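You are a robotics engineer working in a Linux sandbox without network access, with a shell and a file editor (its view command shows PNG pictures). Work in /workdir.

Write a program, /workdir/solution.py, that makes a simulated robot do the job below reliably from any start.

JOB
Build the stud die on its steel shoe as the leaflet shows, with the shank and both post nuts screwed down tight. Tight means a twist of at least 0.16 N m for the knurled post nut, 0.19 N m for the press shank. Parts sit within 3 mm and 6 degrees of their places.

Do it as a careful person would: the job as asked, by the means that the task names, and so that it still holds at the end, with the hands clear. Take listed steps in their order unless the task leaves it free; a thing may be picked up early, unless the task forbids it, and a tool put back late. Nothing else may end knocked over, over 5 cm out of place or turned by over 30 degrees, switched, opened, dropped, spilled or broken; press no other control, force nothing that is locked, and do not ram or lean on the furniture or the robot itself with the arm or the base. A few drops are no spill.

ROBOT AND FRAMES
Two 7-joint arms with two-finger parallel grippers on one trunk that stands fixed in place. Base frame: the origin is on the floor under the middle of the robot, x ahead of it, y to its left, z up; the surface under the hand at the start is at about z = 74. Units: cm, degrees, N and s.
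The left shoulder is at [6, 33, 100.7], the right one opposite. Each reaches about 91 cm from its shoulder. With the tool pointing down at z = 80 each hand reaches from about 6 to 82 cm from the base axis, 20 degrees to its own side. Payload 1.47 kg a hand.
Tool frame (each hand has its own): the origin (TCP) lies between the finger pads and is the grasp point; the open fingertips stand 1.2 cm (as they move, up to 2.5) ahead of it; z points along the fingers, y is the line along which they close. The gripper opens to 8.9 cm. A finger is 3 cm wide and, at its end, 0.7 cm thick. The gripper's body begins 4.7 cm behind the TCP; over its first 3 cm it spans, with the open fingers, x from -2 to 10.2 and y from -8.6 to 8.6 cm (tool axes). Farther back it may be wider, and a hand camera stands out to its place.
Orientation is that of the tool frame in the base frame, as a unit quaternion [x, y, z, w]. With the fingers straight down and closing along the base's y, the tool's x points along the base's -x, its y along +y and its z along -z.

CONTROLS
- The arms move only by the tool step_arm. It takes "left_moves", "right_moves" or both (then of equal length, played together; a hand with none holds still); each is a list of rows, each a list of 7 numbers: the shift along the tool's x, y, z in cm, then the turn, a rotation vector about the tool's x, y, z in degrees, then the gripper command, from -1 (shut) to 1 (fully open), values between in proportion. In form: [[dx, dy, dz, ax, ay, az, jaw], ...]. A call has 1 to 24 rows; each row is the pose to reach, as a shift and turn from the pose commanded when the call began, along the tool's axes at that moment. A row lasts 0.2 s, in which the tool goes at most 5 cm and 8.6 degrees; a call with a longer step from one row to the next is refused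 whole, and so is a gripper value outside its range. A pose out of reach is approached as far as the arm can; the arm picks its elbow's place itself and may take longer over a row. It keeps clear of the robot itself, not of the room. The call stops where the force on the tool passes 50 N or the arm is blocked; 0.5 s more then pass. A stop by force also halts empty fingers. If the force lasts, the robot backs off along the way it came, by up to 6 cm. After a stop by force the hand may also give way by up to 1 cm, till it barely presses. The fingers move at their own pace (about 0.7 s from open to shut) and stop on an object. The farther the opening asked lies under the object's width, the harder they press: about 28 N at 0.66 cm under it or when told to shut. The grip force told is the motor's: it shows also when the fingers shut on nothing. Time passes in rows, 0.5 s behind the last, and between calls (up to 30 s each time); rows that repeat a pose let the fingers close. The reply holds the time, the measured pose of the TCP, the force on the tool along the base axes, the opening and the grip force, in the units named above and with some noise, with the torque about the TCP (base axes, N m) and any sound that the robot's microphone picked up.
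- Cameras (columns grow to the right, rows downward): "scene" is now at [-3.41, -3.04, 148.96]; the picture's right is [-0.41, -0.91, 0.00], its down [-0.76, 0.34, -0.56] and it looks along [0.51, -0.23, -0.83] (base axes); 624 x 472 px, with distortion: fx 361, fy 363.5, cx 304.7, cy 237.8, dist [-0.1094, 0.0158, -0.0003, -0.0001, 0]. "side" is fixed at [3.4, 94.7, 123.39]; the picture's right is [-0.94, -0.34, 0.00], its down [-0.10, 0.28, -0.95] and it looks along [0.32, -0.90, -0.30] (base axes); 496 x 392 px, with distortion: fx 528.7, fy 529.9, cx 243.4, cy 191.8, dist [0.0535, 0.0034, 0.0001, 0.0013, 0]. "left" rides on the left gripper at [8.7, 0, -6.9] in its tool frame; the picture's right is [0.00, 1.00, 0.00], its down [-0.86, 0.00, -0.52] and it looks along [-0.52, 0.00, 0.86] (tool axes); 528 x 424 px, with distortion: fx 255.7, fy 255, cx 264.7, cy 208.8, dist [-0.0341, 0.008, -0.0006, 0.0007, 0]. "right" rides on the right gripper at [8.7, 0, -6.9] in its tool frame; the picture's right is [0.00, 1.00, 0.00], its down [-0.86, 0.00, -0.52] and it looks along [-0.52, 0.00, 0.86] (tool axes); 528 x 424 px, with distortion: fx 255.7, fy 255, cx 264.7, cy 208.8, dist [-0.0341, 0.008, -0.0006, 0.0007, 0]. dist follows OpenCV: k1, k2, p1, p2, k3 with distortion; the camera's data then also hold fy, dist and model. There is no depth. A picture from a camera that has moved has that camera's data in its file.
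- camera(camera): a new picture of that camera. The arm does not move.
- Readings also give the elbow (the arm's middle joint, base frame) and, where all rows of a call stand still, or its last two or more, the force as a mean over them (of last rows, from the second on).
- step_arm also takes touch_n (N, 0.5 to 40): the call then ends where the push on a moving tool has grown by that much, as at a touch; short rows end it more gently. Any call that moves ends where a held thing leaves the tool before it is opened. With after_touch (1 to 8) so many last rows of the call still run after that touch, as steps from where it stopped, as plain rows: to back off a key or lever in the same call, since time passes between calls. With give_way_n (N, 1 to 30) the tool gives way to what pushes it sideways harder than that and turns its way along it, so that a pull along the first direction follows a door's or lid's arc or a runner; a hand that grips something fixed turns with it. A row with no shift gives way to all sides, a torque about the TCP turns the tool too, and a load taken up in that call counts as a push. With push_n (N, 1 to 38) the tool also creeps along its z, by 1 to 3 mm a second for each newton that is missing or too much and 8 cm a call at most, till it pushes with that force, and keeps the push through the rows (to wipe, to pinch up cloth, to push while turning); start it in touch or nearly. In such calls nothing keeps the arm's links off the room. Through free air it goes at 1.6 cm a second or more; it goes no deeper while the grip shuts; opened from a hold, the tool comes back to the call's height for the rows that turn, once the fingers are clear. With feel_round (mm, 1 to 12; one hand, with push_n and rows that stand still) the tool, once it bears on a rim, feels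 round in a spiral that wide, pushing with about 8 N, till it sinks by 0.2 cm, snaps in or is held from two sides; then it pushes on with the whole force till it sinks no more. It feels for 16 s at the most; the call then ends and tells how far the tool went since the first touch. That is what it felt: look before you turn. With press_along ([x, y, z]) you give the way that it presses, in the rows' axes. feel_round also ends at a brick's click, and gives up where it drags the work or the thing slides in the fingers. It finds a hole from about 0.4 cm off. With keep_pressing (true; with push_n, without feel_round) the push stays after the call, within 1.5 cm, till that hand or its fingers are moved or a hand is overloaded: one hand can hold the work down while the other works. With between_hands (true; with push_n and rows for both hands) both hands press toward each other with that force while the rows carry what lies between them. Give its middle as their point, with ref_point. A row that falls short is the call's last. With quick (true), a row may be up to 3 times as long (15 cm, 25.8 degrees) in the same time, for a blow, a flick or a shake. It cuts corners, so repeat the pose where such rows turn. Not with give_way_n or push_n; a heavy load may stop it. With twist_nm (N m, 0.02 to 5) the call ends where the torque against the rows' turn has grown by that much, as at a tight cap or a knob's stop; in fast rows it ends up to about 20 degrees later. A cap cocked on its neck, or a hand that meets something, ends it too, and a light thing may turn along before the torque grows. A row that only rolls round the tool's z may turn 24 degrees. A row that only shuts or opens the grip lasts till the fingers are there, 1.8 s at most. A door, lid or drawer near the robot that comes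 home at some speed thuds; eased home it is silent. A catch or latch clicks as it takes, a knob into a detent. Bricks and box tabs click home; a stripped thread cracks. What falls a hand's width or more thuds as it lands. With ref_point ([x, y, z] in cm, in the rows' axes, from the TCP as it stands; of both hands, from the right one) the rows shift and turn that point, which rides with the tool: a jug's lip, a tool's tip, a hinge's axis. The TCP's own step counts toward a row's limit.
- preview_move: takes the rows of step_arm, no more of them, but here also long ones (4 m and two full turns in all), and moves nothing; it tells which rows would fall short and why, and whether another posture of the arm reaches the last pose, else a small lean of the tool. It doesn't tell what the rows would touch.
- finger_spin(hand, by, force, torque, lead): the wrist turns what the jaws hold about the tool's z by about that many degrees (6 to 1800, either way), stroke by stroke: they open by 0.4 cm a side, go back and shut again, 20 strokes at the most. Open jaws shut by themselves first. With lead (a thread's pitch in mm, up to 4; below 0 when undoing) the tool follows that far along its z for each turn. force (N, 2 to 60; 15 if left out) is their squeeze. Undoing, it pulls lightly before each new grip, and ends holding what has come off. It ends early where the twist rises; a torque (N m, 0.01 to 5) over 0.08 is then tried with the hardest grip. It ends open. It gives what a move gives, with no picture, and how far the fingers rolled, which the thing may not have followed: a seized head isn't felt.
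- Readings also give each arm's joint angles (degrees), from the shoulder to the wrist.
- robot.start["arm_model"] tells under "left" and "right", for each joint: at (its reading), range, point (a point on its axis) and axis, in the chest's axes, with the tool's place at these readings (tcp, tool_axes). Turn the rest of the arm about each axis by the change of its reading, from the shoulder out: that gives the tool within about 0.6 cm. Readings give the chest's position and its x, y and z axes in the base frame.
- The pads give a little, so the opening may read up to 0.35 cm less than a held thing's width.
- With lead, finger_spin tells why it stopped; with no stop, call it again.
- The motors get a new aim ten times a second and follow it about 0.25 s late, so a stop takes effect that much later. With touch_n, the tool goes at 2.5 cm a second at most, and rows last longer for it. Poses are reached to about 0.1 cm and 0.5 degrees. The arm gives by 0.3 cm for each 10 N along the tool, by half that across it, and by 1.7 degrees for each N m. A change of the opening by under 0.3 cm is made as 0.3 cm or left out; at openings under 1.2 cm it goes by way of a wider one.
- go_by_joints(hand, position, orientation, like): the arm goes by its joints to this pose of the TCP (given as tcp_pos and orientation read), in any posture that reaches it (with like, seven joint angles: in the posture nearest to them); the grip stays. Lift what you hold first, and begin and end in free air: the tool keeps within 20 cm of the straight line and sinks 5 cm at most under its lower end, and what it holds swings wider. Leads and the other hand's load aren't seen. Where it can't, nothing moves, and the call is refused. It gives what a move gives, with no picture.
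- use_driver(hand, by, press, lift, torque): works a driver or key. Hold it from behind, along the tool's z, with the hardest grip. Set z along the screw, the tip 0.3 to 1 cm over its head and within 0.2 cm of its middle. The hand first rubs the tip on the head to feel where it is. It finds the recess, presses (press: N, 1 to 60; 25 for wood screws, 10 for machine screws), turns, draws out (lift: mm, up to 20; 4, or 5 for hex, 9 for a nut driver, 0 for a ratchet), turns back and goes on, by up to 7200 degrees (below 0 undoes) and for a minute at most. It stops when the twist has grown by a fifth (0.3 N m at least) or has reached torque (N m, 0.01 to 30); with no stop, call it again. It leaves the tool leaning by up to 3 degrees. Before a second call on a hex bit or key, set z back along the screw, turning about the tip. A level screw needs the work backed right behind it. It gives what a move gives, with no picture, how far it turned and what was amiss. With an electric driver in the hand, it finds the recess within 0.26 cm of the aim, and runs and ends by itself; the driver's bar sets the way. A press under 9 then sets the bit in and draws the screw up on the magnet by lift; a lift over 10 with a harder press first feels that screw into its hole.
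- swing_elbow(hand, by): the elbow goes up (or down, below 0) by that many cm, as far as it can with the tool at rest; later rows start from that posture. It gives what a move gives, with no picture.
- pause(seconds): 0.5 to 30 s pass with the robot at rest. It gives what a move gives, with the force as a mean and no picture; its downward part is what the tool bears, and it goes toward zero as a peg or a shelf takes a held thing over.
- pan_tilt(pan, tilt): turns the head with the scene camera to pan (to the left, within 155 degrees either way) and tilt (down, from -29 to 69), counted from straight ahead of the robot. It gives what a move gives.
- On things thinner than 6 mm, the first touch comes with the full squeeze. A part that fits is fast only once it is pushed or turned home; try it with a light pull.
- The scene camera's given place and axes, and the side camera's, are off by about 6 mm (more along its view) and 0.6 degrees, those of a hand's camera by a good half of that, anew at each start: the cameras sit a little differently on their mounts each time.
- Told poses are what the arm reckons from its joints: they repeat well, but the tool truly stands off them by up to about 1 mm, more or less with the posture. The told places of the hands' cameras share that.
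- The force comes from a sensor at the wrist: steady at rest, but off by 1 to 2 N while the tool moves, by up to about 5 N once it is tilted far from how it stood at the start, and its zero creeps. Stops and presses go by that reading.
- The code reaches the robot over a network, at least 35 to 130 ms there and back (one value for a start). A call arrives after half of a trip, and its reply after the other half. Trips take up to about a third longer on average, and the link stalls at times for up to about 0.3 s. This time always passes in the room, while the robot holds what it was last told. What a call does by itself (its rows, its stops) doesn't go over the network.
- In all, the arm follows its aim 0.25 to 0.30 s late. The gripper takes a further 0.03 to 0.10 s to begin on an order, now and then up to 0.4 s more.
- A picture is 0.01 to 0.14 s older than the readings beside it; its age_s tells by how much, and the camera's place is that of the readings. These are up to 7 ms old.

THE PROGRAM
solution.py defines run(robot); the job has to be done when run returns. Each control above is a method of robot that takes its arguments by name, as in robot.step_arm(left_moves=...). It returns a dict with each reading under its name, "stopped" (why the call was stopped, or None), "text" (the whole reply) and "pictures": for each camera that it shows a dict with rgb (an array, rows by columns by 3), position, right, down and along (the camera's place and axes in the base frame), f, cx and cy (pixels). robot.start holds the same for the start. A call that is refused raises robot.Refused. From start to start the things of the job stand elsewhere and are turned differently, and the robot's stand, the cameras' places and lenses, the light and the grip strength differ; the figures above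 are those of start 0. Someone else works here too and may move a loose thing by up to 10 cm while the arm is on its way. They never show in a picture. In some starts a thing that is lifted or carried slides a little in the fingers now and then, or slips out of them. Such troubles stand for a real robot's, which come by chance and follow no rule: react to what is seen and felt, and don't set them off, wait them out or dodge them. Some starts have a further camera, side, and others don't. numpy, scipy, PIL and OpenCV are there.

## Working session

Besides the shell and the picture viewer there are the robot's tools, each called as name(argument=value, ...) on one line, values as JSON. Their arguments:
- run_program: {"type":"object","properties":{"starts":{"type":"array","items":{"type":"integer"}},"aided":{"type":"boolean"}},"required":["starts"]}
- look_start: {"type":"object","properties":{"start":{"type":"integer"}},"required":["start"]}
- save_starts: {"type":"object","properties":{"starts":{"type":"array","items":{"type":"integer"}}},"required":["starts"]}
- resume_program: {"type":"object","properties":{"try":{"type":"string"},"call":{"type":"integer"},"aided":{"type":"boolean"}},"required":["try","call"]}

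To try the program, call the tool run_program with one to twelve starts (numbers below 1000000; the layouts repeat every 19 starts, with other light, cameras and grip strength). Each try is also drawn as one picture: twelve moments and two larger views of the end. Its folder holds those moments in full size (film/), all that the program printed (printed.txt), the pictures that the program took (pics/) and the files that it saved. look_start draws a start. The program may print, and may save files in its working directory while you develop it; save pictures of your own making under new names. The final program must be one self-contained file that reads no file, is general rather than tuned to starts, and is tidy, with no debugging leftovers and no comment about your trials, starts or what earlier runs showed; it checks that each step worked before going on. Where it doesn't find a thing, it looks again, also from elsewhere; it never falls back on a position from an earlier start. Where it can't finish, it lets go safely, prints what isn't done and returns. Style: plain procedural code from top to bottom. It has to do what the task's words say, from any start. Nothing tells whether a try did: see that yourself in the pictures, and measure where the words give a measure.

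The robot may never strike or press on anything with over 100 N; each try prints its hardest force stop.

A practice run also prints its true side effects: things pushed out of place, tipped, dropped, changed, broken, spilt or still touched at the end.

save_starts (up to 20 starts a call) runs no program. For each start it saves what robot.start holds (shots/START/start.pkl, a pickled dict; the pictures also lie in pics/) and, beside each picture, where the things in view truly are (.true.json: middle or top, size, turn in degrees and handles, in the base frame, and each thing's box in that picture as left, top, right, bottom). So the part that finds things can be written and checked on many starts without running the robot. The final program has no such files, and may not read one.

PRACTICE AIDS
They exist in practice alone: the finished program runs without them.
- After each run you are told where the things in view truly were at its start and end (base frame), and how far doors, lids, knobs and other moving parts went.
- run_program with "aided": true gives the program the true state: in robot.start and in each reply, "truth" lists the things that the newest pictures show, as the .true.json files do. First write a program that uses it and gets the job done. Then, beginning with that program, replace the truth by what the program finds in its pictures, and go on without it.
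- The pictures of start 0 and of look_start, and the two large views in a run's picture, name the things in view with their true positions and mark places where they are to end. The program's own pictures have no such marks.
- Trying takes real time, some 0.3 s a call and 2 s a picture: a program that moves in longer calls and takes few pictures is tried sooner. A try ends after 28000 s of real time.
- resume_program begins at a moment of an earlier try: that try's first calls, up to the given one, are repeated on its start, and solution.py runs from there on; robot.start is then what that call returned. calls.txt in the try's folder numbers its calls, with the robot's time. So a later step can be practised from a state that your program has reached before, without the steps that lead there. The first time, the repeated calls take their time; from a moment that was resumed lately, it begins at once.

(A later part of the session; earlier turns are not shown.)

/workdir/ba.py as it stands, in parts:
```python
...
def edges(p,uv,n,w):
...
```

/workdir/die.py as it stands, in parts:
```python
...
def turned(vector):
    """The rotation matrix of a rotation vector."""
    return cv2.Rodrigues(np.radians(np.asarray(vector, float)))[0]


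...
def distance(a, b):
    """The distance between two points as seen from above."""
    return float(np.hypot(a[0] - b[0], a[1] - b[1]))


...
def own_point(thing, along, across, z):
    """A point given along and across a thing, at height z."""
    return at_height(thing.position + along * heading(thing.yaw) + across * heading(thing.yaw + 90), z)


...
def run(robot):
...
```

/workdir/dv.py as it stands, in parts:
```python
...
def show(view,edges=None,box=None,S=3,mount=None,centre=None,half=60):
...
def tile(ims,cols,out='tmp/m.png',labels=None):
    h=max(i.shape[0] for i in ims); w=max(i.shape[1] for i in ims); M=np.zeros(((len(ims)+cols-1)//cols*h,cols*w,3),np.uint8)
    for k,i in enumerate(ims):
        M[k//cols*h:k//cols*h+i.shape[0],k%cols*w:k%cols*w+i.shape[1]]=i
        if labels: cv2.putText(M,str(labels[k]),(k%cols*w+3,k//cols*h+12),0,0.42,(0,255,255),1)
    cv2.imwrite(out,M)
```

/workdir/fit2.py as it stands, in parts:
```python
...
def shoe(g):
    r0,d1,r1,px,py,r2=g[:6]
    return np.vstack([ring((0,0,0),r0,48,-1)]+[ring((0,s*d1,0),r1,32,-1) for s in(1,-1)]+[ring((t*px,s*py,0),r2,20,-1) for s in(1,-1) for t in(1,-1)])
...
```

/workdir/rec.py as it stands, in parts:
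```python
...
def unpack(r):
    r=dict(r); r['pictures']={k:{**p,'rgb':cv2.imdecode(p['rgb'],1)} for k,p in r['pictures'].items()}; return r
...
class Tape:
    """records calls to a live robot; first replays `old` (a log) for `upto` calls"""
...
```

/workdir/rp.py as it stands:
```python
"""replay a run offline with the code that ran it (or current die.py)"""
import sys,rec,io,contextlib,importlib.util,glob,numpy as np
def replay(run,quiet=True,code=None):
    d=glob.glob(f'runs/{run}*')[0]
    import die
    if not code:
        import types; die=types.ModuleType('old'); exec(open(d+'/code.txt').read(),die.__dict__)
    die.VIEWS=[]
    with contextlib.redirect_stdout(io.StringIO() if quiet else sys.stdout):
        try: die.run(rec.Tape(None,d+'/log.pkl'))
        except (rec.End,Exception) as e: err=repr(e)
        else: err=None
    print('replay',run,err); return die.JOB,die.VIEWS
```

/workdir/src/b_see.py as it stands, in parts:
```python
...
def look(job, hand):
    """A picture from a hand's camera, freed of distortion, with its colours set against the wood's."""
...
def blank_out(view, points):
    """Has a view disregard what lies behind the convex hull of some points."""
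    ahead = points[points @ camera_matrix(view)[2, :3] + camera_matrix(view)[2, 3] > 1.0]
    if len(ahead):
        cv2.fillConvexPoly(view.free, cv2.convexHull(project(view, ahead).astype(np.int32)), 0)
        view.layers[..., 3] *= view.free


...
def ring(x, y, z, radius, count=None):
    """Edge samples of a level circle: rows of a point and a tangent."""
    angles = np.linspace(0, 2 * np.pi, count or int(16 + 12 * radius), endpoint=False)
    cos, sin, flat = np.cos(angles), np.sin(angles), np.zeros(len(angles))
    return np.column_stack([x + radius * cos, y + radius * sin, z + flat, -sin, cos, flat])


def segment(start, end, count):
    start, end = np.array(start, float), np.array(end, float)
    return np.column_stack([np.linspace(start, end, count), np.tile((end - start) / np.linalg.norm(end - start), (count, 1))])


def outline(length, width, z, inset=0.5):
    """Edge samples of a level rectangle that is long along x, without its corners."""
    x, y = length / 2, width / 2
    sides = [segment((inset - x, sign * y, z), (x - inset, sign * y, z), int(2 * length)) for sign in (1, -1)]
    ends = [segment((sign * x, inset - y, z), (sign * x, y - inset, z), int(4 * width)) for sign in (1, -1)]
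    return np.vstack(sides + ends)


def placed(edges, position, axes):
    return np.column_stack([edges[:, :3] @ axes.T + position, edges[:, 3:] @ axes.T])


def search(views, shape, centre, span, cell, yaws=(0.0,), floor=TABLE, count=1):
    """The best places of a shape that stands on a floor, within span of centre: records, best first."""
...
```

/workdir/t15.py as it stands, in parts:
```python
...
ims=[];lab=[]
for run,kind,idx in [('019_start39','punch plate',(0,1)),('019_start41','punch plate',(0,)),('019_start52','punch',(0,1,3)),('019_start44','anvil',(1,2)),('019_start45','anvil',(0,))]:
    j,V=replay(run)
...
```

run_program(starts=[57,59,61,63,66,70], aided=true)

```text
start 57: the program ran to its end; ended at 471 s after 218 calls; force stops 0; side effects: none; picture: runs/020_start57/film.png
truly, at the start (base frame, cm): bronze pilot middle [36.5, -0.9, 75.6], turned 69.0 degrees; nest pin middle [52.0, 7.0, 76.0], turned -90.0 degrees; nest pin middle [52.0, 3.0, 76.0], turned -90.0 degrees; nest pin middle [52.0, -1.0, 76.0], turned -90.0 degrees; nest pin middle [52.0, -5.0, 76.0], turned -90.0 degrees; punch plate middle [35.9, -27.3, 76.1], turned -80.0 degrees; keeper plate middle [37.9, -61.1, 74.5], turned -116.0 degrees; anvil middle [34.2, -7.3, 75.3], turned 154.0 degrees; stop collar middle [60.8, -22.7, 75.3], turned -19.0 degrees; die spring middle [53.3, -50.2, 76.2], turned -16.0 degrees; punch middle [56.0, 7.0, 76.7], turned -90.0 degrees; headed dowel middle [56.0, -1.0, 76.4], turned -90.0 degrees; anvil middle [40.4, 15.2, 75.3], turned 163.0 degrees; stop collar middle [36.4, 9.3, 75.3], turned -175.0 degrees; die spring middle [59.8, -28.4, 76.2], turned -134.0 degrees; punch middle [56.0, 3.0, 76.7], turned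 -90.0 degrees
truly, at the end (base frame, cm): bronze pilot middle [36.5, -0.9, 75.6], turned 69.0 degrees; nest pin middle [50.0, -62.7, 74.6], turned -160.0 degrees; nest pin middle [52.0, 3.0, 76.0], turned -90.0 degrees; nest pin middle [42.6, -2.5, 74.6], turned -143.0 degrees; nest pin middle [45.1, -47.1, 74.6], turned -44.0 degrees; punch plate middle [35.9, -27.3, 76.1], turned -80.0 degrees; keeper plate middle [37.9, -61.1, 74.5], turned -116.0 degrees; anvil middle [44.8, -6.8, 75.1], turned 165.0 degrees; stop collar middle [60.9, -8.7, 75.4], turned -27.0 degrees; die spring middle [55.5, -12.6, 75.5], turned 123.0 degrees; punch middle [48.2, -49.0, 74.9], turned 115.0 degrees; headed dowel middle [64.3, -52.2, 74.7], turned -153.0 degrees; anvil middle [38.4, -5.0, 75.1], turned 169.0 degrees; stop collar middle [43.3, -45.3, 75.4], turned -106.0 degrees; die spring middle [59.4, -50.4, 76.2], turned 167.0 degrees; punch middle [43.3, 7.1, 74.9], turned -111.0 degrees
DONE

start 59: the program ran to its end; ended at 461 s after 218 calls; force stops 0; side effects: none; picture: runs/020_start59/film.png
truly, at the start (base frame, cm): bronze pilot middle [40.8, -16.3, 75.6], turned 68.0 degrees; nest pin middle [57.0, 7.0, 76.0], turned -90.0 degrees; nest pin middle [57.0, 3.0, 76.0], turned -90.0 degrees; nest pin middle [57.0, -1.0, 76.0], turned -90.0 degrees; nest pin middle [57.0, -5.0, 76.0], turned -90.0 degrees; punch plate middle [42.2, -37.2, 76.1], turned -83.0 degrees; keeper plate middle [57.8, -72.7, 74.5], turned -7.0 degrees; anvil middle [48.4, 0.1, 75.3], turned -110.0 degrees; stop collar middle [68.2, -7.2, 75.3], turned 10.0 degrees; die spring middle [58.2, -49.5, 76.2], turned -81.0 degrees; punch middle [61.0, 7.0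, 76.7], turned -90.0 degrees; headed dowel middle [61.0, -1.0, 76.4], turned -90.0 degrees; anvil middle [65.3, 13.4, 75.3], turned -77.0 degrees; stop collar middle [41.1, -1.0, 75.3], turned -115.0 degrees; die spring middle [35.3, -55.9, 76.2], turned -133.0 degrees; punch middle [61.0, 3.0, 76.7], turned -90.0 degrees
truly, at the end (base frame, cm): bronze pilot middle [40.4, -14.2, 75.6], turned 61.0 degrees; nest pin middle [57.0, 7.0, 76.0], turned -90.0 degrees; nest pin middle [68.9, -25.0, 75.7], turned -25.0 degrees; nest pin middle [52.9, -31.5, 78.2], turned -89.0 degrees; nest pin middle [45.6, -63.3, 74.6], turned -157.0 degrees; punch plate middle [42.2, -37.2, 76.1], turned -83.0 degrees; keeper plate middle [57.8, -72.7, 74.5], turned -7.0 degrees; anvil middle [49.5, -9.0, 75.3], turned -73.0 degrees; stop collar middle [43.6, -0.6, 75.4], turned 135.0 degrees; die spring middle [48.3, -3.9, 75.5], turned -61.0 degrees; punch middle [55.6, -48.9, 74.9], turned -115.0 degrees; headed dowel middle [65.5, -14.5, 74.7], turned -146.0 degrees; anvil middle [64.0, 11.2, 75.1], turned -31.0 degrees; stop collar middle [60.5, -64.5, 75.4], turned 177.0 degrees; die spring middle [46.2, -21.5, 75.5], turned 86.0 degrees; punch middle [42.0, 4.9, 74.9], turned -121.0 degrees
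DONE

start 61: the program ran to its end; ended at 436 s after 215 calls; force stops 0; side effects: none; picture: runs/020_start61/film.png
truly, at the start (base frame, cm): bronze pilot middle [41.9, 0.9, 75.6], turned 147.0 degrees; nest pin middle [47.0, 22.0, 76.0], turned -90.0 degrees; nest pin middle [47.0, 18.0, 76.0], turned -90.0 degrees; nest pin middle [47.0, 14.0, 76.0], turned -90.0 degrees; nest pin middle [47.0, 10.0, 76.0], turned -90.0 degrees; punch plate middle [31.4, -15.2, 76.1], turned -83.0 degrees; keeper plate middle [56.3, -16.7, 74.5], turned -57.0 degrees; anvil middle [28.0, 13.5, 75.3], turned -151.0 degrees; stop collar middle [42.5, 29.2, 75.3], turned 173.0 degrees; die spring middle [54.0, -28.6, 76.2], turned 29.0 degrees; punch middle [51.0, 22.0, 76.7], turned -90.0 degrees; headed dowel middle [51.0, 14.0, 76.4], turned -90.0 degrees; anvil middle [31.1, 2.7, 75.3], turned -48.0 degrees; stop collar middle [33.8, 11.1, 75.3], turned -65.0 degrees; die spring middle [50.4, -52.2, 76.2], turned -113.0 degrees; punch middle [51.0, 18.0, 76.7], turned -90.0 degrees
truly, at the end (base frame, cm): bronze pilot middle [41.9, 0.9, 75.6], turned 147.0 degrees; nest pin middle [47.0, 22.0, 76.0], turned -90.0 degrees; nest pin middle [38.9, 2.1, 74.6], turned 154.0 degrees; nest pin middle [32.9, 5.3, 74.6], turned -37.0 degrees; nest pin middle [35.4, 5.8, 74.6], turned 145.0 degrees; punch plate middle [31.4, -15.2, 76.1], turned -83.0 degrees; keeper plate middle [56.3, -16.7, 74.5], turned -57.0 degrees; anvil middle [33.8, -16.1, 76.5], turned 138.0 degrees; stop collar middle [36.7, -45.3, 75.3], turned 137.0 degrees; die spring middle [54.1, 1.7, 76.2], turned 19.0 degrees; punch middle [41.4, -14.2, 77.4], turned -167.0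 degrees; headed dowel middle [51.6, -33.9, 74.7], turned -115.0 degrees; anvil middle [59.2, 3.0, 75.1], turned -7.0 degrees; stop collar middle [54.4, -44.6, 75.4], turned -130.0 degrees; die spring middle [50.4, -52.2, 76.2], turned -113.0 degrees; punch middle [38.6, 19.3, 74.9], turned 164.0 degrees
DONE

start 63: the program ran to its end; ended at 444 s after 211 calls; force stops 0; side effects: die punch0 on the floor; picture: runs/020_start63/film.png
truly, at the start (base frame, cm): bronze pilot middle [64.1, -17.4, 75.6], turned 65.0 degrees; nest pin middle [57.0, 12.0, 76.0], turned -90.0 degrees; nest pin middle [57.0, 8.0, 76.0], turned -90.0 degrees; nest pin middle [57.0, 4.0, 76.0], turned -90.0 degrees; nest pin middle [57.0, 0.0, 76.0], turned -90.0 degrees; punch plate middle [43.4, -21.9, 76.1], turned -95.0 degrees; keeper plate middle [53.8, -62.7, 74.5], turned -158.0 degrees; anvil middle [55.2, -10.3, 75.3], turned 52.0 degrees; stop collar middle [45.8, 2.6, 75.3], turned -26.0 degrees; die spring middle [70.5, -48.9, 76.2], turned -168.0 degrees; punch middle [61.0, 12.0, 76.7], turned -90.0 degrees; headed dowel middle [61.0, 4.0, 76.4], turned -90.0 degrees; anvil middle [70.8, -11.1, 75.3], turned 99.0 degrees; stop collar middle [43.1, 12.1, 75.3], turned 146.0 degrees; die spring middle [66.3, -34.4, 76.2], turned -114.0 degrees; punch middle [61.0, 8.0, 76.7], turned -90.0 degrees
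truly, at the end (base frame, cm): bronze pilot middle [67.9, -13.2, 75.6], turned 127.0 degrees; nest pin middle [57.0, 12.0, 76.0], turned -90.0 degrees; nest pin middle [45.6, -3.1, 74.6], turned -30.0 degrees; nest pin middle [44.8, -43.7, 74.6], turned -139.0 degrees; nest pin middle [42.6, -4.0, 75.7], turned -89.0 degrees; punch plate middle [43.4, -21.9, 76.1], turned -95.0 degrees; keeper plate middle [53.8, -62.7, 74.5], turned -158.0 degrees; anvil middle [52.4, -3.6, 75.3], turned 19.0 degrees; stop collar middle [44.9, 7.1, 75.4], turned 35.0 degrees; die spring middle [71.0, -37.8, 76.2], turned 178.0 degrees; punch middle [13.8, 87.8, 0.9], turned 49.0 degrees; headed dowel middle [65.0, -49.7, 74.7], turned -145.0 degrees; anvil middle [72.8, -27.1, 75.1], turned -99.0 degrees; stop collar middle [65.7, -3.1, 75.4], turned 4.0 degrees; die spring middle [59.2, -9.4, 76.2], turned -122.0 degrees; punch middle [54.1, -49.5, 74.9], turned -137.0 degrees
DONE

start 66: the program ran to its end; ended at 495 s after 228 calls; force stops 0; side effects: die pin3 on the floor; die dowel1 on the floor; picture: runs/020_start66/film.png
truly, at the start (base frame, cm): bronze pilot middle [57.0, 21.3, 75.6], turned -50.0 degrees; nest pin middle [67.0, 27.0, 76.0], turned -90.0 degrees; nest pin middle [67.0, 23.0, 76.0], turned -90.0 degrees; nest pin middle [67.0, 19.0, 76.0], turned -90.0 degrees; nest pin middle [67.0, 15.0, 76.0], turned -90.0 degrees; punch plate middle [53.3, -12.4, 76.1], turned -104.0 degrees; keeper plate middle [61.5, -38.2, 74.5], turned 174.0 degrees; anvil middle [79.8, 11.7, 75.3], turned 109.0 degrees; stop collar middle [55.7, 7.6, 75.3], turned -38.0 degrees; die spring middle [86.2, -48.1, 76.2], turned 48.0 degrees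; punch middle [71.0, 27.0, 76.7], turned -90.0 degrees; headed dowel middle [71.0, 19.0, 76.4], turned -90.0 degrees; anvil middle [63.4, 7.8, 75.3], turned -2.0 degrees; stop collar middle [69.1, 4.7, 75.3], turned 113.0 degrees; die spring middle [49.2, -36.4, 76.2], turned -130.0 degrees; punch middle [71.0, 23.0, 76.7], turned -90.0 degrees
truly, at the end (base frame, cm): bronze pilot middle [51.7, 6.9, 75.6], turned -100.0 degrees; nest pin middle [67.0, 27.0, 76.0], turned -90.0 degrees; nest pin middle [46.4, -31.3, 74.6], turned -168.0 degrees; nest pin middle [65.6, -10.7, 76.5], turned -110.0 degrees; nest pin middle [68.2, -22.0, 0.6], turned -152.0 degrees; punch plate middle [53.3, -12.4, 76.1], turned -104.0 degrees; keeper plate middle [61.5, -38.2, 74.5], turned 174.0 degrees; anvil middle [50.1, -3.1, 75.1], turned -133.0 degrees; stop collar middle [66.5, -49.1, 75.4], turned -78.0 degrees; die spring middle [51.6, -41.4, 75.5], turned -145.0 degrees; punch middle [68.4, -12.9, 78.9], turned -72.0 degrees; headed dowel middle [74.2, -27.5, 74.7], turned 94.0 degrees; anvil middle [64.2, -31.3, 75.1], turned -112.0 degrees; stop collar middle [60.2, 9.5, 75.4], turned -94.0 degrees; die spring middle [53.6, -49.9, 76.2], turned -179.0 degrees; punch middle [48.9, -50.7, 74.9], turned -165.0 degrees
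DONE

start 70: the program ran to its end; ended at 445 s after 219 calls; force stops 0; side effects: none; picture: runs/020_start70/film.png
truly, at the start (base frame, cm): bronze pilot middle [63.8, -18.8, 75.6], turned 94.0 degrees; nest pin middle [52.0, 12.0, 76.0], turned -90.0 degrees; nest pin middle [52.0, 8.0, 76.0], turned -90.0 degrees; nest pin middle [52.0, 4.0, 76.0], turned -90.0 degrees; nest pin middle [52.0, 0.0, 76.0], turned -90.0 degrees; punch plate middle [36.6, -27.1, 76.1], turned -94.0 degrees; keeper plate middle [57.5, -74.2, 74.5], turned 167.0 degrees; anvil middle [39.5, -4.5, 75.3], turned -34.0 degrees; stop collar middle [34.1, -0.5, 75.3], turned 0.0 degrees; die spring middle [60.7, -36.7, 76.2], turned 49.0 degrees; punch middle [56.0, 12.0, 76.7], turned -90.0 degrees; headed dowel middle [56.0, 4.0, 76.4], turned -90.0 degrees; anvil middle [44.3, 19.4, 75.3], turned -70.0 degrees; stop collar middle [62.0, -3.7, 75.3], turned -168.0 degrees; die spring middle [56.9, -51.1, 76.2], turned 83.0 degrees; punch middle [56.0, 8.0, 76.7], turned -90.0 degrees
truly, at the end (base frame, cm): bronze pilot middle [44.8, -5.6, 75.6], turned 67.0 degrees; nest pin middle [52.0, 12.0, 76.0], turned -90.0 degrees; nest pin middle [67.4, -21.4, 74.6], turned -108.0 degrees; nest pin middle [33.2, -6.3, 74.6], turned 59.0 degrees; nest pin middle [66.4, -11.4, 74.6], turned -81.0 degrees; punch plate middle [36.6, -27.1, 76.1], turned -94.0 degrees; keeper plate middle [57.5, -74.2, 74.5], turned 167.0 degrees; anvil middle [52.6, -49.4, 75.1], turned -137.0 degrees; stop collar middle [66.4, -27.1, 75.3], turned -24.0 degrees; die spring middle [69.6, -34.4, 75.5], turned 131.0 degrees; punch middle [42.3, -42.0, 74.9], turned -123.0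 degrees; headed dowel middle [35.3, 2.2, 74.7], turned -152.0 degrees; anvil middle [58.9, -21.6, 75.3], turned -136.0 degrees; stop collar middle [36.8, -44.2, 75.3], turned -157.0 degrees; die spring middle [58.9, -45.5, 76.2], turned 85.0 degrees; punch middle [56.3, -55.4, 74.9], turned -38.0 degrees
DONE
```

```bash
cd /workdir; cut -c1-150 runs/020_start57/out.txt | grep -v '^  ' | sed -n '4,45p'; python - <<'E'
import pickle
log=pickle.load(open('runs/020_start57/log.pkl','rb'))
for n,(nm,k,r) in enumerate(log):
    if not isinstance(r,str) and ('sound' in r['text'] or 'left the' in r['text']): print(n,[l for l in r['text'].split('\n') if 'sound' in l or 'left the' in l])
print([(n,nm) for n,(nm,k,r) in enumerate(log) if nm=='go_by_joints'])
E
```

```text
dropped anvil [ 42.94821781 -10.96167913  77.78184208] 30.518174718290254 -127.78687586894911
dropped anvil [34.94821781 -8.96167913 78.04714446] 49.743167694479254 -170.03055124412674
skip bronze pilot the fingers met something beside the bronze pilot
dropped nest pin [ 42.94821781 -48.96167913  78.85175948] 26.562801112388435 -154.04185410187512
dropped nest pin [42.94821781 -4.96167913 78.4086081 ] 25.860963430633582 -161.12858958049057
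dropped nest pin [ 48.94821781 -58.96167913  78.50035444] 41.65316787746244 -258.8050017580673
dropped stop collar [ 38.94821781 -42.96167913  77.10018809] 32.443435387715105 -170.24916519739122
dropped stop collar [ 58.94821781 -12.96167913  78.33986516] 47.59691055698508 -182.4978012216405
dropped die spring [ 48.94821781 -12.96167913  77.74765237] 42.50996016063714 -144.145040060742
dropped die spring [ 56.94821781 -50.96167913  76.81724573] 27.529858152667707 -158.6254443729719
dropped punch [ 48.94821781 -48.96167913  77.5285483 ] 26.589327785559743 -188.71505572433202
dropped punch [42.94821781  7.03832087 77.87860139] 48.47341573154292 -171.94574972815934
dropped headed dowel [ 64.94821781 -52.96167913  78.5383148 ] 43.76038200620071 -166.55155466275642
dropped headed dowel [ 50.94821781 -66.96167913  78.0491493 ] 31.234094656833946 -185.84799187149576
SWEEP 176
{'name': 'bronze pilot', 'centre': [36.5, -0.9, 75.6], 'size': [4.3, 4.3, 3.2], 'yaw': 69.0, 'tilt': 0, 'foot_top_z': [74.0, 77.2]}
{'name': 'nest pin', 'centre': [50.0, -62.7, 74.6], 'size': [1.2, 1.2, 3.4], 'yaw': -160.0, 'tilt': 90, 'foot_top_z': [73.9, 75.3]}
close 196
{'name': 'nest pin', 'centre': [52.0, 3.0, 76.0], 'size': [1.2, 1.2, 3.4], 'yaw': -90.0, 'tilt': 0, 'foot_top_z': [74.3, 77.7]}
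{'name': 'nest pin', 'centre': [42.6, -2.5, 74.6], 'size': [1.2, 1.2, 3.4], 'yaw': -143.0, 'tilt': 90, 'foot_top_z': [73.8, 75.4]}
close 199
{'name': 'nest pin', 'centre': [45.1, -47.1, 74.6], 'size': [1.2, 1.2, 3.4], 'yaw': -44.0, 'tilt': 90, 'foot_top_z': [73.8, 75.4]}
close 201
{'name': 'punch plate', 'centre': [35.9, -27.3, 76.1], 'size': [21.6, 5.4, 4.3], 'yaw': -80.0, 'tilt': 0, 'foot_top_z': [74.0, 78.3]}
{'name': 'keeper plate', 'centre': [37.9, -61.1, 74.5], 'size': [12.4, 4.4, 1.0], 'yaw': -116.0, 'tilt': 0, 'foot_top_z': [74.0, 75.0]}
{'name': 'anvil', 'centre': [44.8, -6.8, 75.1], 'size': [2.4, 2.3, 2.6], 'yaw': 165.0, 'tilt': 90, 'foot_top_z': [74.0, 76.3]}
close 203
{'name': 'stop collar', 'centre': [60.9, -8.7, 75.4], 'size': [3.0, 2.9, 2.5], 'yaw': -27.0, 'tilt': 90, 'foot_top_z': [73.6, 77.3]}
close 205
{'name': 'die spring', 'centre': [55.5, -12.6, 75.5], 'size': [3.2, 3.0, 4.5], 'yaw': 123.0, 'tilt': 90, 'foot_top_z': [73.4, 77.6]}
close 207
{'name': 'punch', 'centre': [48.2, -49.0, 74.9], 'size': [2.2, 2.2, 4.9], 'yaw': 115.0, 'tilt': 82, 'foot_top_z': [73.2, 76.5]}
close 209
{'name': 'headed dowel', 'centre': [64.3, -52.2, 74.7], 'size': [1.6, 1.6, 4.2], 'yaw': -153.0, 'tilt': 84, 'foot_top_z': [73.6, 75.8]}
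close 211
{'name': 'anvil', 'centre': [38.4, -5.0, 75.1], 'size': [2.4, 2.3, 2.6], 'yaw': 169.0, 'tilt': 90, 'foot_top_z': [73.6, 76.6]}
close 213
{'name': 'stop collar', 'centre': [43.3, -45.3, 75.4], 'size': [3.0, 2.9, 2.5], 'yaw': -106.0, 'tilt': 90, 'foot_top_z': [73.4, 77.5]}
close 215
{'name': 'die spring', 'centre': [59.4, -50.4, 76.2], 'size': [3.2, 3.0, 4.5], 'yaw': 167.0, 'tilt': 0, 'foot_top_z': [74.0, 78.5]}
{'name': 'punch', 'centre': [43.3, 7.1, 74.9], 'size': [2.2, 2.2, 4.9], 'yaw': -111.0, 'tilt': 82, 'foot_top_z': [73.2, 76.5]}
close 218
[(3, 'go_by_joints'), (4, 'go_by_joints'), (137, 'go_by_joints')]
```

```bash
cd /workdir; cat > sc.py <<'E'
"""loads scatter runs: job (after first survey), first views, second sweep views, close views, truth"""
import pickle,numpy as np,io,contextlib,ast,os,types,re
import rec,die
from dv import *
STARTS=(57,59,61,63,66,70)
def load(s):
    f=f'tmp/sc{s}.pkl'
    if not os.path.exists(f):
        old=types.ModuleType('old'); exec(open(f'runs/020_start{s}/code.txt').read(),old.__dict__)
        old.VIEWS=[]; old.HOOK=lambda job:None
        with contextlib.redirect_stdout(io.StringIO()): old.run(rec.Tape(None,f'runs/020_start{s}/log.pkl'))
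        job=old.JOB; log=pickle.load(open(f'runs/020_start{s}/log.pkl','rb'))
        first=[v for v in old.VIEWS if abs(np.degrees(np.arccos(-v.axes[2,2]))-20)<3][-8:]
        L=open(f'runs/020_start{s}/out.txt').read().split('\n'); n0=int([l for l in L if l.startswith('SWEEP')][0].split()[1])
        truth=[]
        for l in L:
            if l.startswith('{'): truth.append(ast.literal_eval(l))
            if l.startswith('close'): truth[-1]['close']=int(l.split()[1])
        views={}
        for n in range(n0,len(log)):
            nm,k,r=log[n]
            if nm=='camera':
                job.robot=types.SimpleNamespace(camera=lambda camera:rec.unpack(r)); views[n]=old.look(job,k['camera'])
            elif not isinstance(r,str): job.reading=r
        second=list(views.values())[:8]
        for t in truth: t['view']=views.get(t.get('close'))
        job.robot=None; job.reading=None
        def small(v):
            v.image=v.image.astype(np.float16); v.layers=v.layers.astype(np.float16)
        for v in first+list(views.values()): small(v)
        pickle.dump((job,first,second,truth),open(f,'wb'))
    job,first,second,truth=pickle.load(open(f,'rb'))
    for v in first+second+[t['view'] for t in truth if t['view']]: v.image=v.image.astype(np.float32); v.layers=v.layers.astype(np.float32)
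    return job,first,second,truth
if __name__=='__main__':
    ims={}
    for s in STARTS:
        job,first,second,truth=load(s)
        for t in truth:
            if t['view']: ims.setdefault(t['name'],[]).append((show(t['view'],centre=t['centre'],S=2,half=45),f"{s} {t['yaw']:.0f} {t['tilt']}"))
    A=[x for k in ims for x in (ims[k]+[(np.zeros((180,180,3),np.uint8),'')]*8)[:8]]
    tile([a for a,b in A],8,labels=[b for a,b in A]); print({k:len(v) for k,v in ims.items()})
E
python sc.py
```

```text
{'nest pin': 14, 'anvil': 8, 'stop collar': 7, 'die spring': 5, 'punch': 10, 'headed dowel': 5}
```

View /workdir/tmp/m.png

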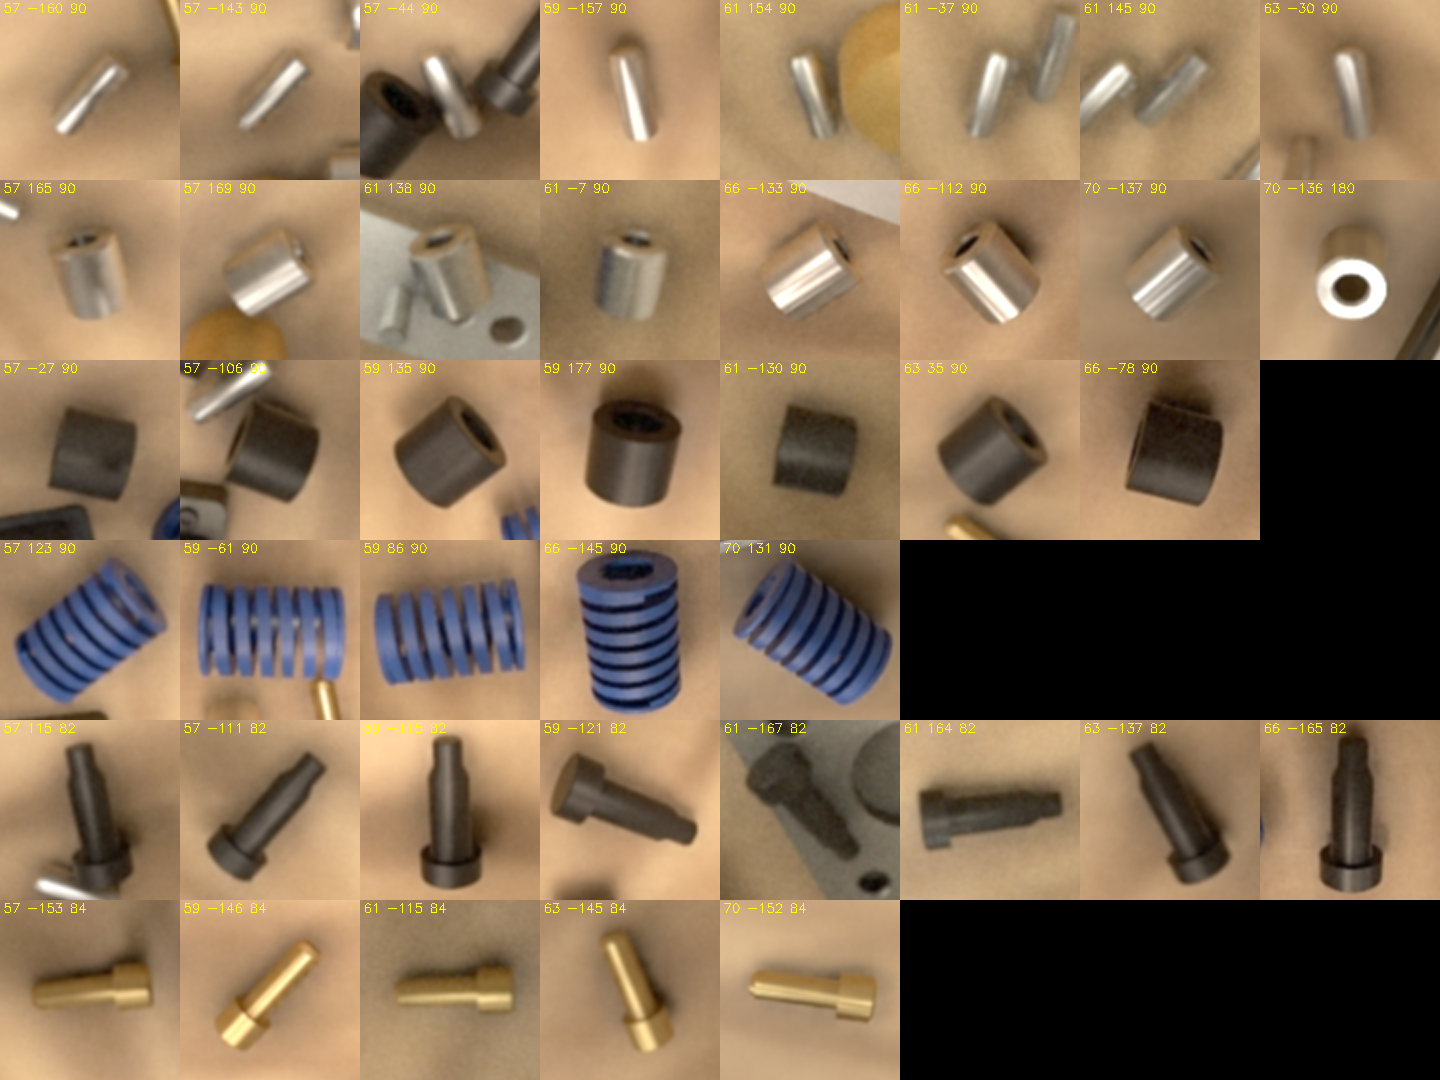

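```bash
cd /workdir; ls tmp/*.png | head -30; python - <<'E'
from sc import *
ims=[]
job,first,second,truth=load(70)
t=[t for t in truth if t['tilt']==180][0]
ims.append(show(t['view'],centre=t['centre'],S=5,half=35))
import rp
for run in ('019_start46','019_start48','019_start52'):
    j,V=rp.replay(run)
    v=[v for v in V if getattr(v,'tag',[0])[0]=='sight' and v.tag[1].kind=='anvil'][0]
    ims.append(show(v,centre=v.tag[2].position+[0,0,2],S=5,half=35))
tile(ims,4)
E
```

```text
tmp/a.png
tmp/b.png
tmp/b0.png
tmp/b1.png
tmp/b2.png
tmp/b3.png
tmp/f0.png
tmp/f9.png
tmp/m.png
tmp/m1.png
tmp/m2.png
replay 019_start46 None
replay 019_start48 None
replay 019_start52 Trouble('the punch could not be fitted')
```

View /workdir/tmp/m.png

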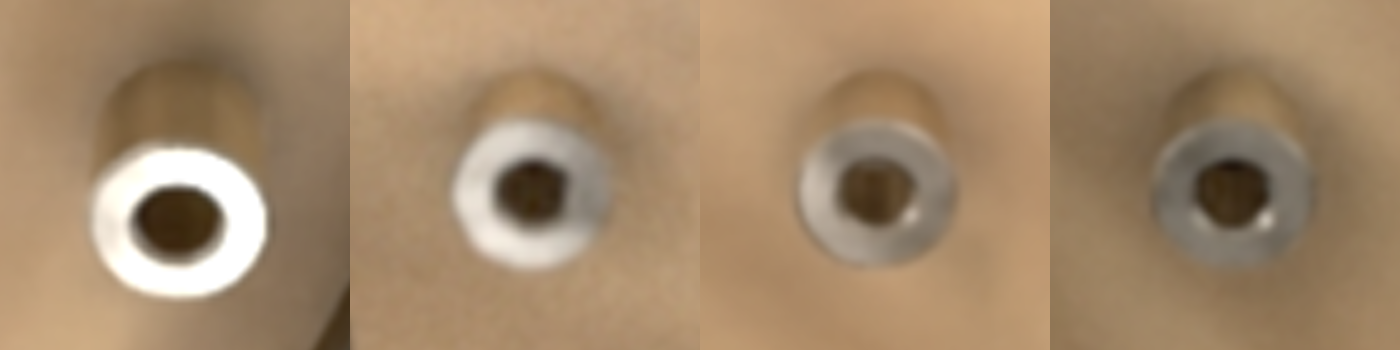

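```bash
cd /workdir; ls runs | head -12; ls runs/002*/pics runs/003*/pics | grep png | tr '\n' ' '; python - <<'E'
import cv2,glob
for f in sorted(glob.glob('tmp/*.png')): print(f,cv2.imread(f).shape)
E
```

```text
002_start0
003_start0
004_start0
005_start0
006_start0
006_start11
006_start14
006_start3
006_start6
006_start9
007_start0
008_start0
000_left.png 000_right.png 000_scene.png 000_side.png 002_right.png 004_right.png 007_right.png 009_right.png 012_right.png 014_right.png 016_right.png 017_scene.png 000_left.png 000_right.png 000_scene.png 000_side.png 003_right.png 006_right.png 008_right.png 010_right.png 013_right.png 015_right.png 017_right.png 020_right.png 022_right.png 024_right.png 027_right.png 029_right.png 032_right.png 034_right.png tmp/a.png (1080, 1900, 3)
tmp/b.png (900, 1900, 3)
tmp/b0.png (1188, 1900, 3)
tmp/b1.png (1188, 1900, 3)
tmp/b2.png (1188, 1900, 3)
tmp/b3.png (594, 1900, 3)
tmp/f0.png (750, 1850, 3)
tmp/f9.png (750, 1850, 3)
tmp/m.png (350, 1400, 3)
tmp/m1.png (1416, 1872, 3)
tmp/m2.png (1416, 1872, 3)
```

```bash
cd /workdir; python - <<'E'
import cv2,glob,numpy as np
from dv import tile
fs=sorted(glob.glob('runs/00[345]*/pics/0*_right.png'))[:30]
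tile([cv2.resize(cv2.imread(f),(220,177)) for f in fs],8,labels=[f[5:8]+f[-14:-10] for f in fs])
E
```

```text
(no output)
```

View /workdir/tmp/m.png

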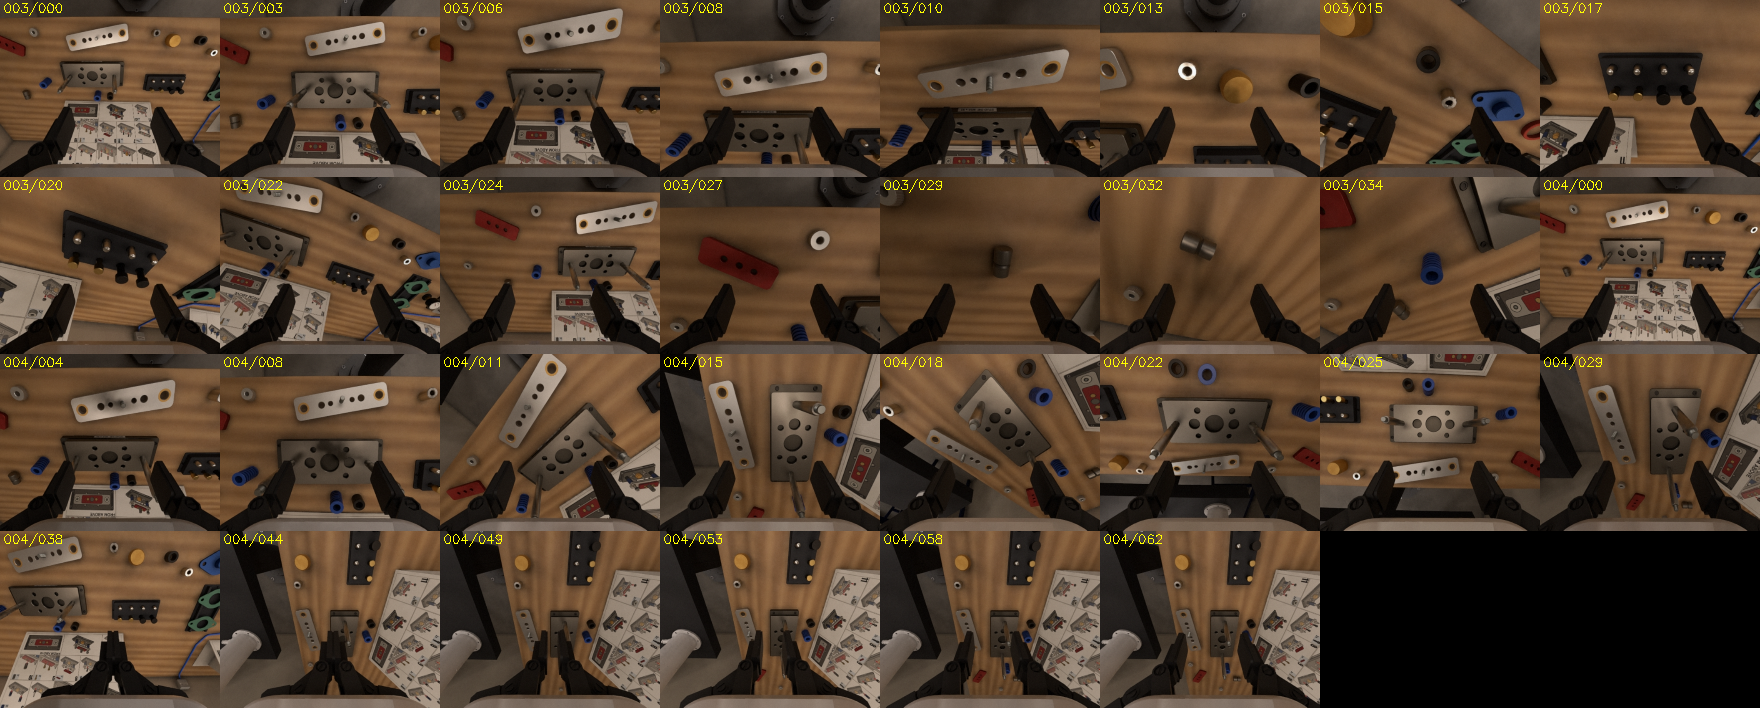

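```bash
cd /workdir; python - <<'E'
import cv2,glob,numpy as np
from dv import tile
fs=sorted(glob.glob('runs/002*/pics/0*_right.png'))[1:7]
ims=[]
for f in fs:
    im=cv2.imread(f).astype(np.float32); im=np.clip(im/np.percentile(im,99),0,1)*255
    ims.append(cv2.resize(im.astype(np.uint8),None,fx=1.2,fy=1.2,interpolation=cv2.INTER_CUBIC))
tile(ims,3,labels=[f[-14:-10] for f in fs])
E
```

```text
(no output)
```

View /workdir/tmp/m.png

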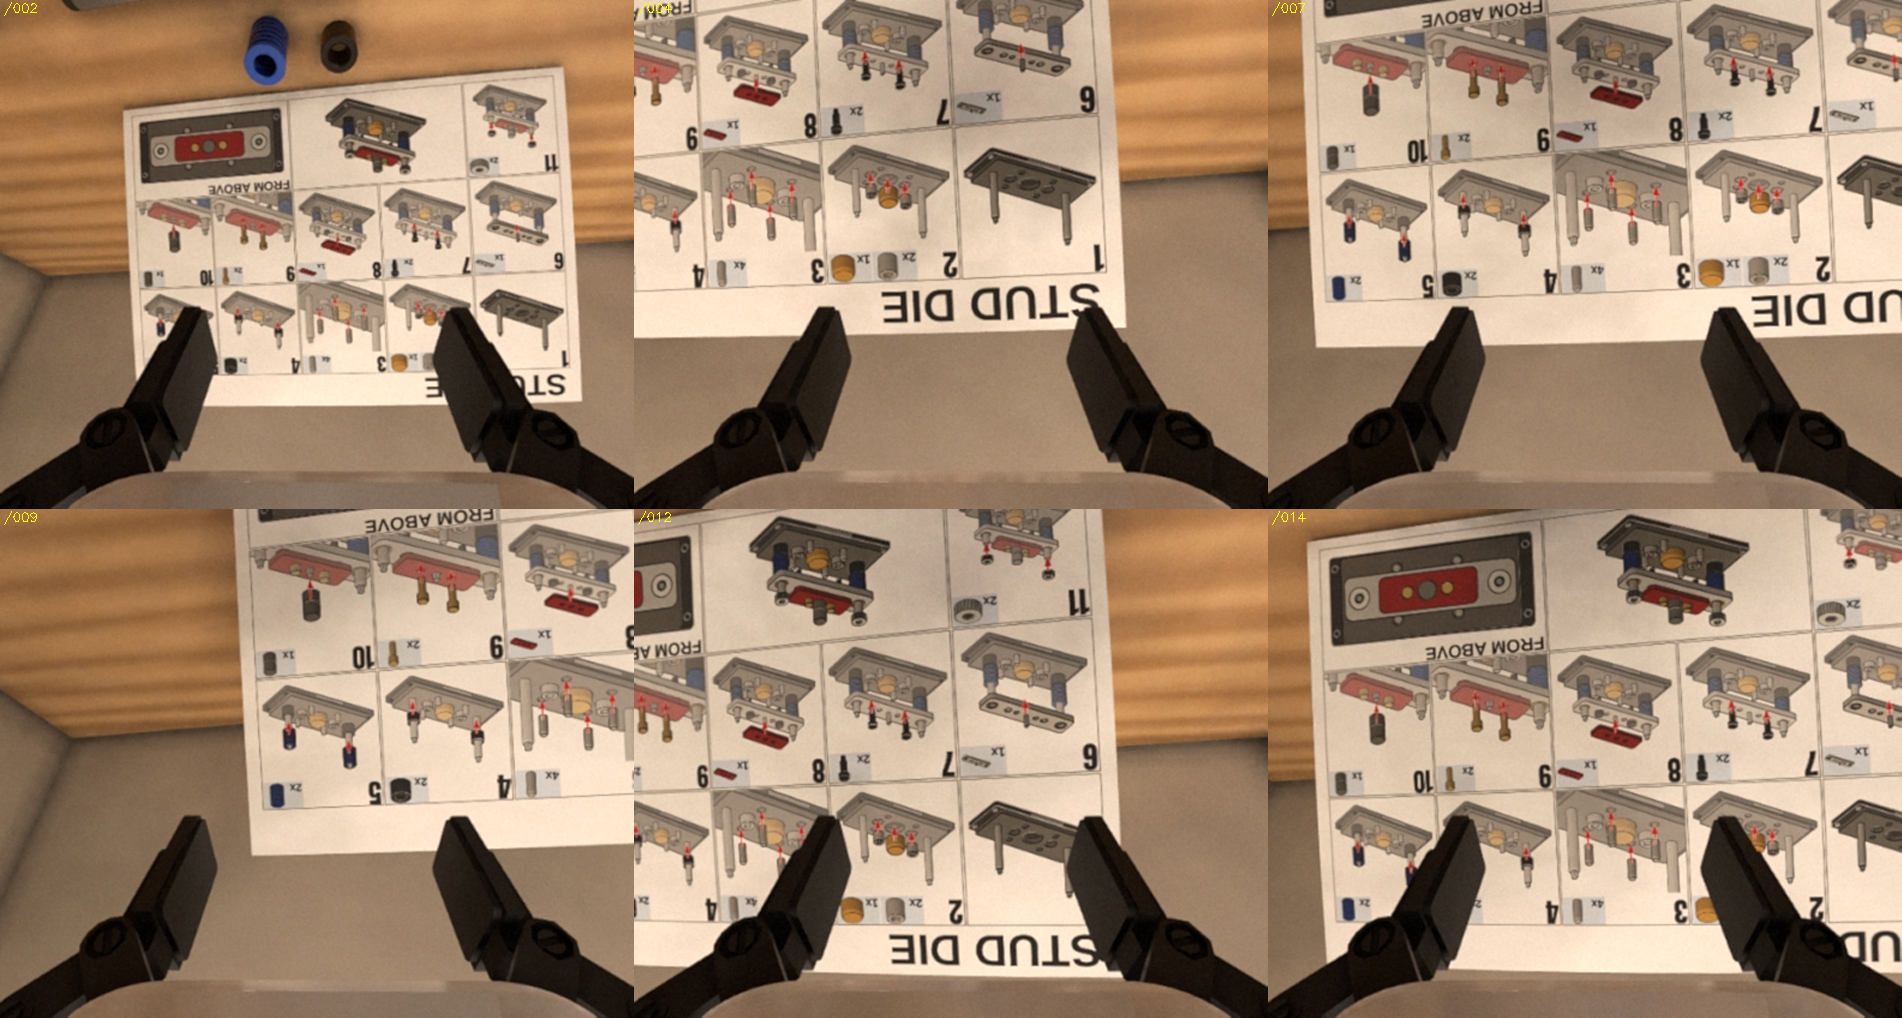

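```bash
cd /workdir
cat > t16.py <<'E'
from sc import *
import sys,time
SECT={'punch':[(0.47,1.1),(0.7,3.9),(1.08,4.9)],'headed dowel':[(0.5,3.0),(0.8,4.2)]}
def lying(kind):
    shape=SHAPES[kind]; half,radius=shape.height/2,shape.width/2
    if shape.tint=='steel':
        z=1.8*radius
        across=[segment((x,-0.45*radius,z),(x,0.45*radius,z),12) for x in (-half,half)]
        streaks=[segment((0.3-half,y*radius,z),(half-0.3,y*radius,z),14) for y in ((-0.85,-0.4,0.4,0.85) if radius>1 else (-.7,-.5,.5,.7))]
        return Record(edges=np.vstack(across+streaks),face=outline(shape.height-0.8,0.6*radius,2*radius,0.1),around=outline(shape.height+2.0,shape.width+2.0,0),round=False,length=shape.height,width=shape.width,height=shape.width,tint=shape.tint)
    sections=SECT.get(kind,[(radius,shape.height)]); start=0; edges=[];face=[];around=[]
    z=np.mean([r for r,_ in sections])
    for r,end in sections:
        n=int(6*(end-start))
        line=lambda y,inset=0.1: segment((start+inset-half,y,z),(end-inset-half,y,z),n)
        edges+=[line(r),line(-r)]; face+=[line(y*(r-0.2),0.2) for y in(-1,0,1)]; around+=[line(r+0.45),line(-r-0.45)]; start=end
    for x,r in ((-half,sections[0][0]),(half,radius)):
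        n=int(8*r); edges.append(segment((x*1.03,-0.8*r,z),(x*1.03,0.8*r,z),n)); around.append(segment((x+np.sign(x)*0.7,-r,z),(x+np.sign(x)*0.7,r,z),n))
    return Record(edges=np.vstack(edges),face=np.vstack(face),around=np.vstack(around),round=False,length=shape.height,width=shape.width,height=shape.width,tint=shape.tint)
if __name__=='__main__':
  for s in STARTS:
    job,first,second,truth=load(s)
    sheet=np.array([own_point(job.leaflet,along,0.5*up,TABLE+0.866*up) for along in np.linspace(-21.2,21.2,15) for up in np.linspace(0,30,11)])
    for v in second: blank_out(v,sheet)
    o=[];t0=time.time()
    for kind in ('nest pin','anvil','stop collar','die spring','punch','headed dowel'):
        sh=lying(kind); yaws=np.arange(0,360 if kind in SECT else 180,10.)
        F=search(second,sh,job.shoe.position+[3,0,0],(26,54),0.15,yaws,count=25)
        tr=[];fa=[]
        for f in F:
            old=search(first,sh,f.position,0.3,0.15,[f.yaw])[0].score
            near=min(truth,key=lambda t:distance(t['centre'],f.position)); d=distance(near['centre'],f.position)
            if d<1.2 and near['name']==kind and near['tilt']>45: tr.append('%d/%d'%(100*f.score,100*old))
            elif f.score-old>0.12 and len(fa)<3: fa.append('%d/%d%s'%(100*f.score,100*old,near['name'].split()[-1][:3] if d<3 else '?'))
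        o.append('%s(%d) %s | %s'%(kind.split()[-1],sum(t['name']==kind and 45<t['tilt']<135 and t['centre'][2]>73 for t in truth),' '.join(tr),' '.join(fa)))
    print(s,round(time.time()-t0),'\n   '+'\n   '.join(o))
E
python t16.py
```

```text
57 8 
   pin(3) 72/3 69/4 69/0 | 63/-1pun 55/4anv 55/7anv
   anvil(2) 78/1 70/2 | 79/1col 71/-5col 49/0pun
   collar(2) 67/1 61/1 | 49/0spr 42/1spr 36/0pun
   spring(1) 63/0 | 37/3col 33/4spr 31/5col
   punch(2) 77/-4 71/-3 | 47/-6dow 47/-4? 36/-3pun
   dowel(1) 57/-15 | 59/-8? 44/-12pun 42/-8pun
59 8 
   pin(1) 69/2 | 61/-1pun 57/-6anv 57/-4pun
   anvil(1) 78/4 | 77/-6col 69/3col 49/1anv
   collar(2) 67/-3 67/0 | 41/-1spr 39/0spr 35/0spr
   spring(2) 59/1 51/-1 | 33/1col 32/18? 31/0col
   punch(2) 76/0 73/-6 | 47/0? 44/0dow
   dowel(1) 52/-4 | 62/-1? 47/-9pun 42/-7pun
61 8 
   pin(3) 79/0 76/13 74/3 | 61/6pun 56/3anv 48/0col
   anvil(2) 77/4 | 71/0col 44/0col 43/3pun
   collar(1) 72/1 | 53/0col 35/0pun 29/1spr
   spring(0)  | 33/1col 33/5spr 27/5col
   punch(2) 81/6 | 41/8pun 38/2pin 37/-1dow
   dowel(1) 58/-8 | 49/0pun 35/-1pin 34/16pun
63 9 
   pin(2) 82/4 77/0 | 61/1anv 57/-2pun 55/2col
   anvil(1) 66/4 | 77/3col 76/2col 52/3anv
   collar(2) 68/0 62/3 | 35/0spr 33/10anv 30/0pun
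   spring(0)  | 37/6col 33/0col 30/0spr
   punch(1) 76/-1 | 45/1? 42/-1dow
   dowel(1) 53/-8 | 53/-3? 44/-10pun
66 9 
   pin(2) 68/2 | 57/-2anv 57/1anv 52/2spr
   anvil(2) 70/0 66/-1 | 75/-4col 73/0col 41/0spr
   collar(2) 67/0 65/0 | 45/4spr 44/4spr 33/3anv
   spring(1) 61/5 | 37/-2spr 35/5col 35/3spr
   punch(1) 75/13 | 43/0dow 40/13pun
   dowel(1) 49/-10 | 39/6pun
70 9 
   pin(3) 78/-3 76/0 69/0 | 64/5pun 59/0pun 55/-1anv
   anvil(1) 69/0 49/1 | 47/-3col 46/-2col 46/2pun
   collar(0)  | 55/0col 48/2col 48/0spr
   spring(1) 64/0 | 33/3spr 30/3col 28/0spr
   punch(2) 80/-2 70/-2 | 43/0pun 43/3? 39/0dow
   dowel(1) 59/1 | 61/-2? 48/-9pun 46/-5pun
```

```bash
cd /workdir; cat > t17.py <<'E'
from t16 import *
def wire(kind,f):
    sh=SHAPES[kind]; R=sh.width/2; sec=SECT.get(kind,[(R,sh.height)]); P=[];st=0
    for r,e in sec:
        for x in (st,e):
            c=ring(0,0,0,r,28); P.append(np.column_stack([np.full(28,x-sh.height/2),c[:,0],c[:,1]+R-(0.12*(sh.height-x-1) if kind in SECT else 0),c[:,3:]]))
        st=e
    return placed(np.vstack(P),f.position,turned([0,0,f.yaw]))
if __name__=='__main__':
  ims={}
  for s in STARTS:
    job,first,second,truth=load(s)
    for t in truth:
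        kind=t['name']
        if t['view'] and t['tilt']<135 and t['centre'][2]<76:
            f=search(second,lying(kind),t['centre'],1.0,0.1,np.arange(0,360 if kind in SECT else 180,5.))[0]
            ims.setdefault(kind,[]).append((show(t['view'],wire(kind,f),centre=t['centre'],S=2,half=45),f"{s} {f.score:.2f} {distance(f.position,t['centre']):.2f}"))
  A=[x for k in ims for x in (ims[k]+[(np.zeros((180,180,3),np.uint8),'')]*8)[:8]]
  tile([a for a,b in A],8,labels=[b for a,b in A])
E
python t17.py
```

```text
(no output)
```

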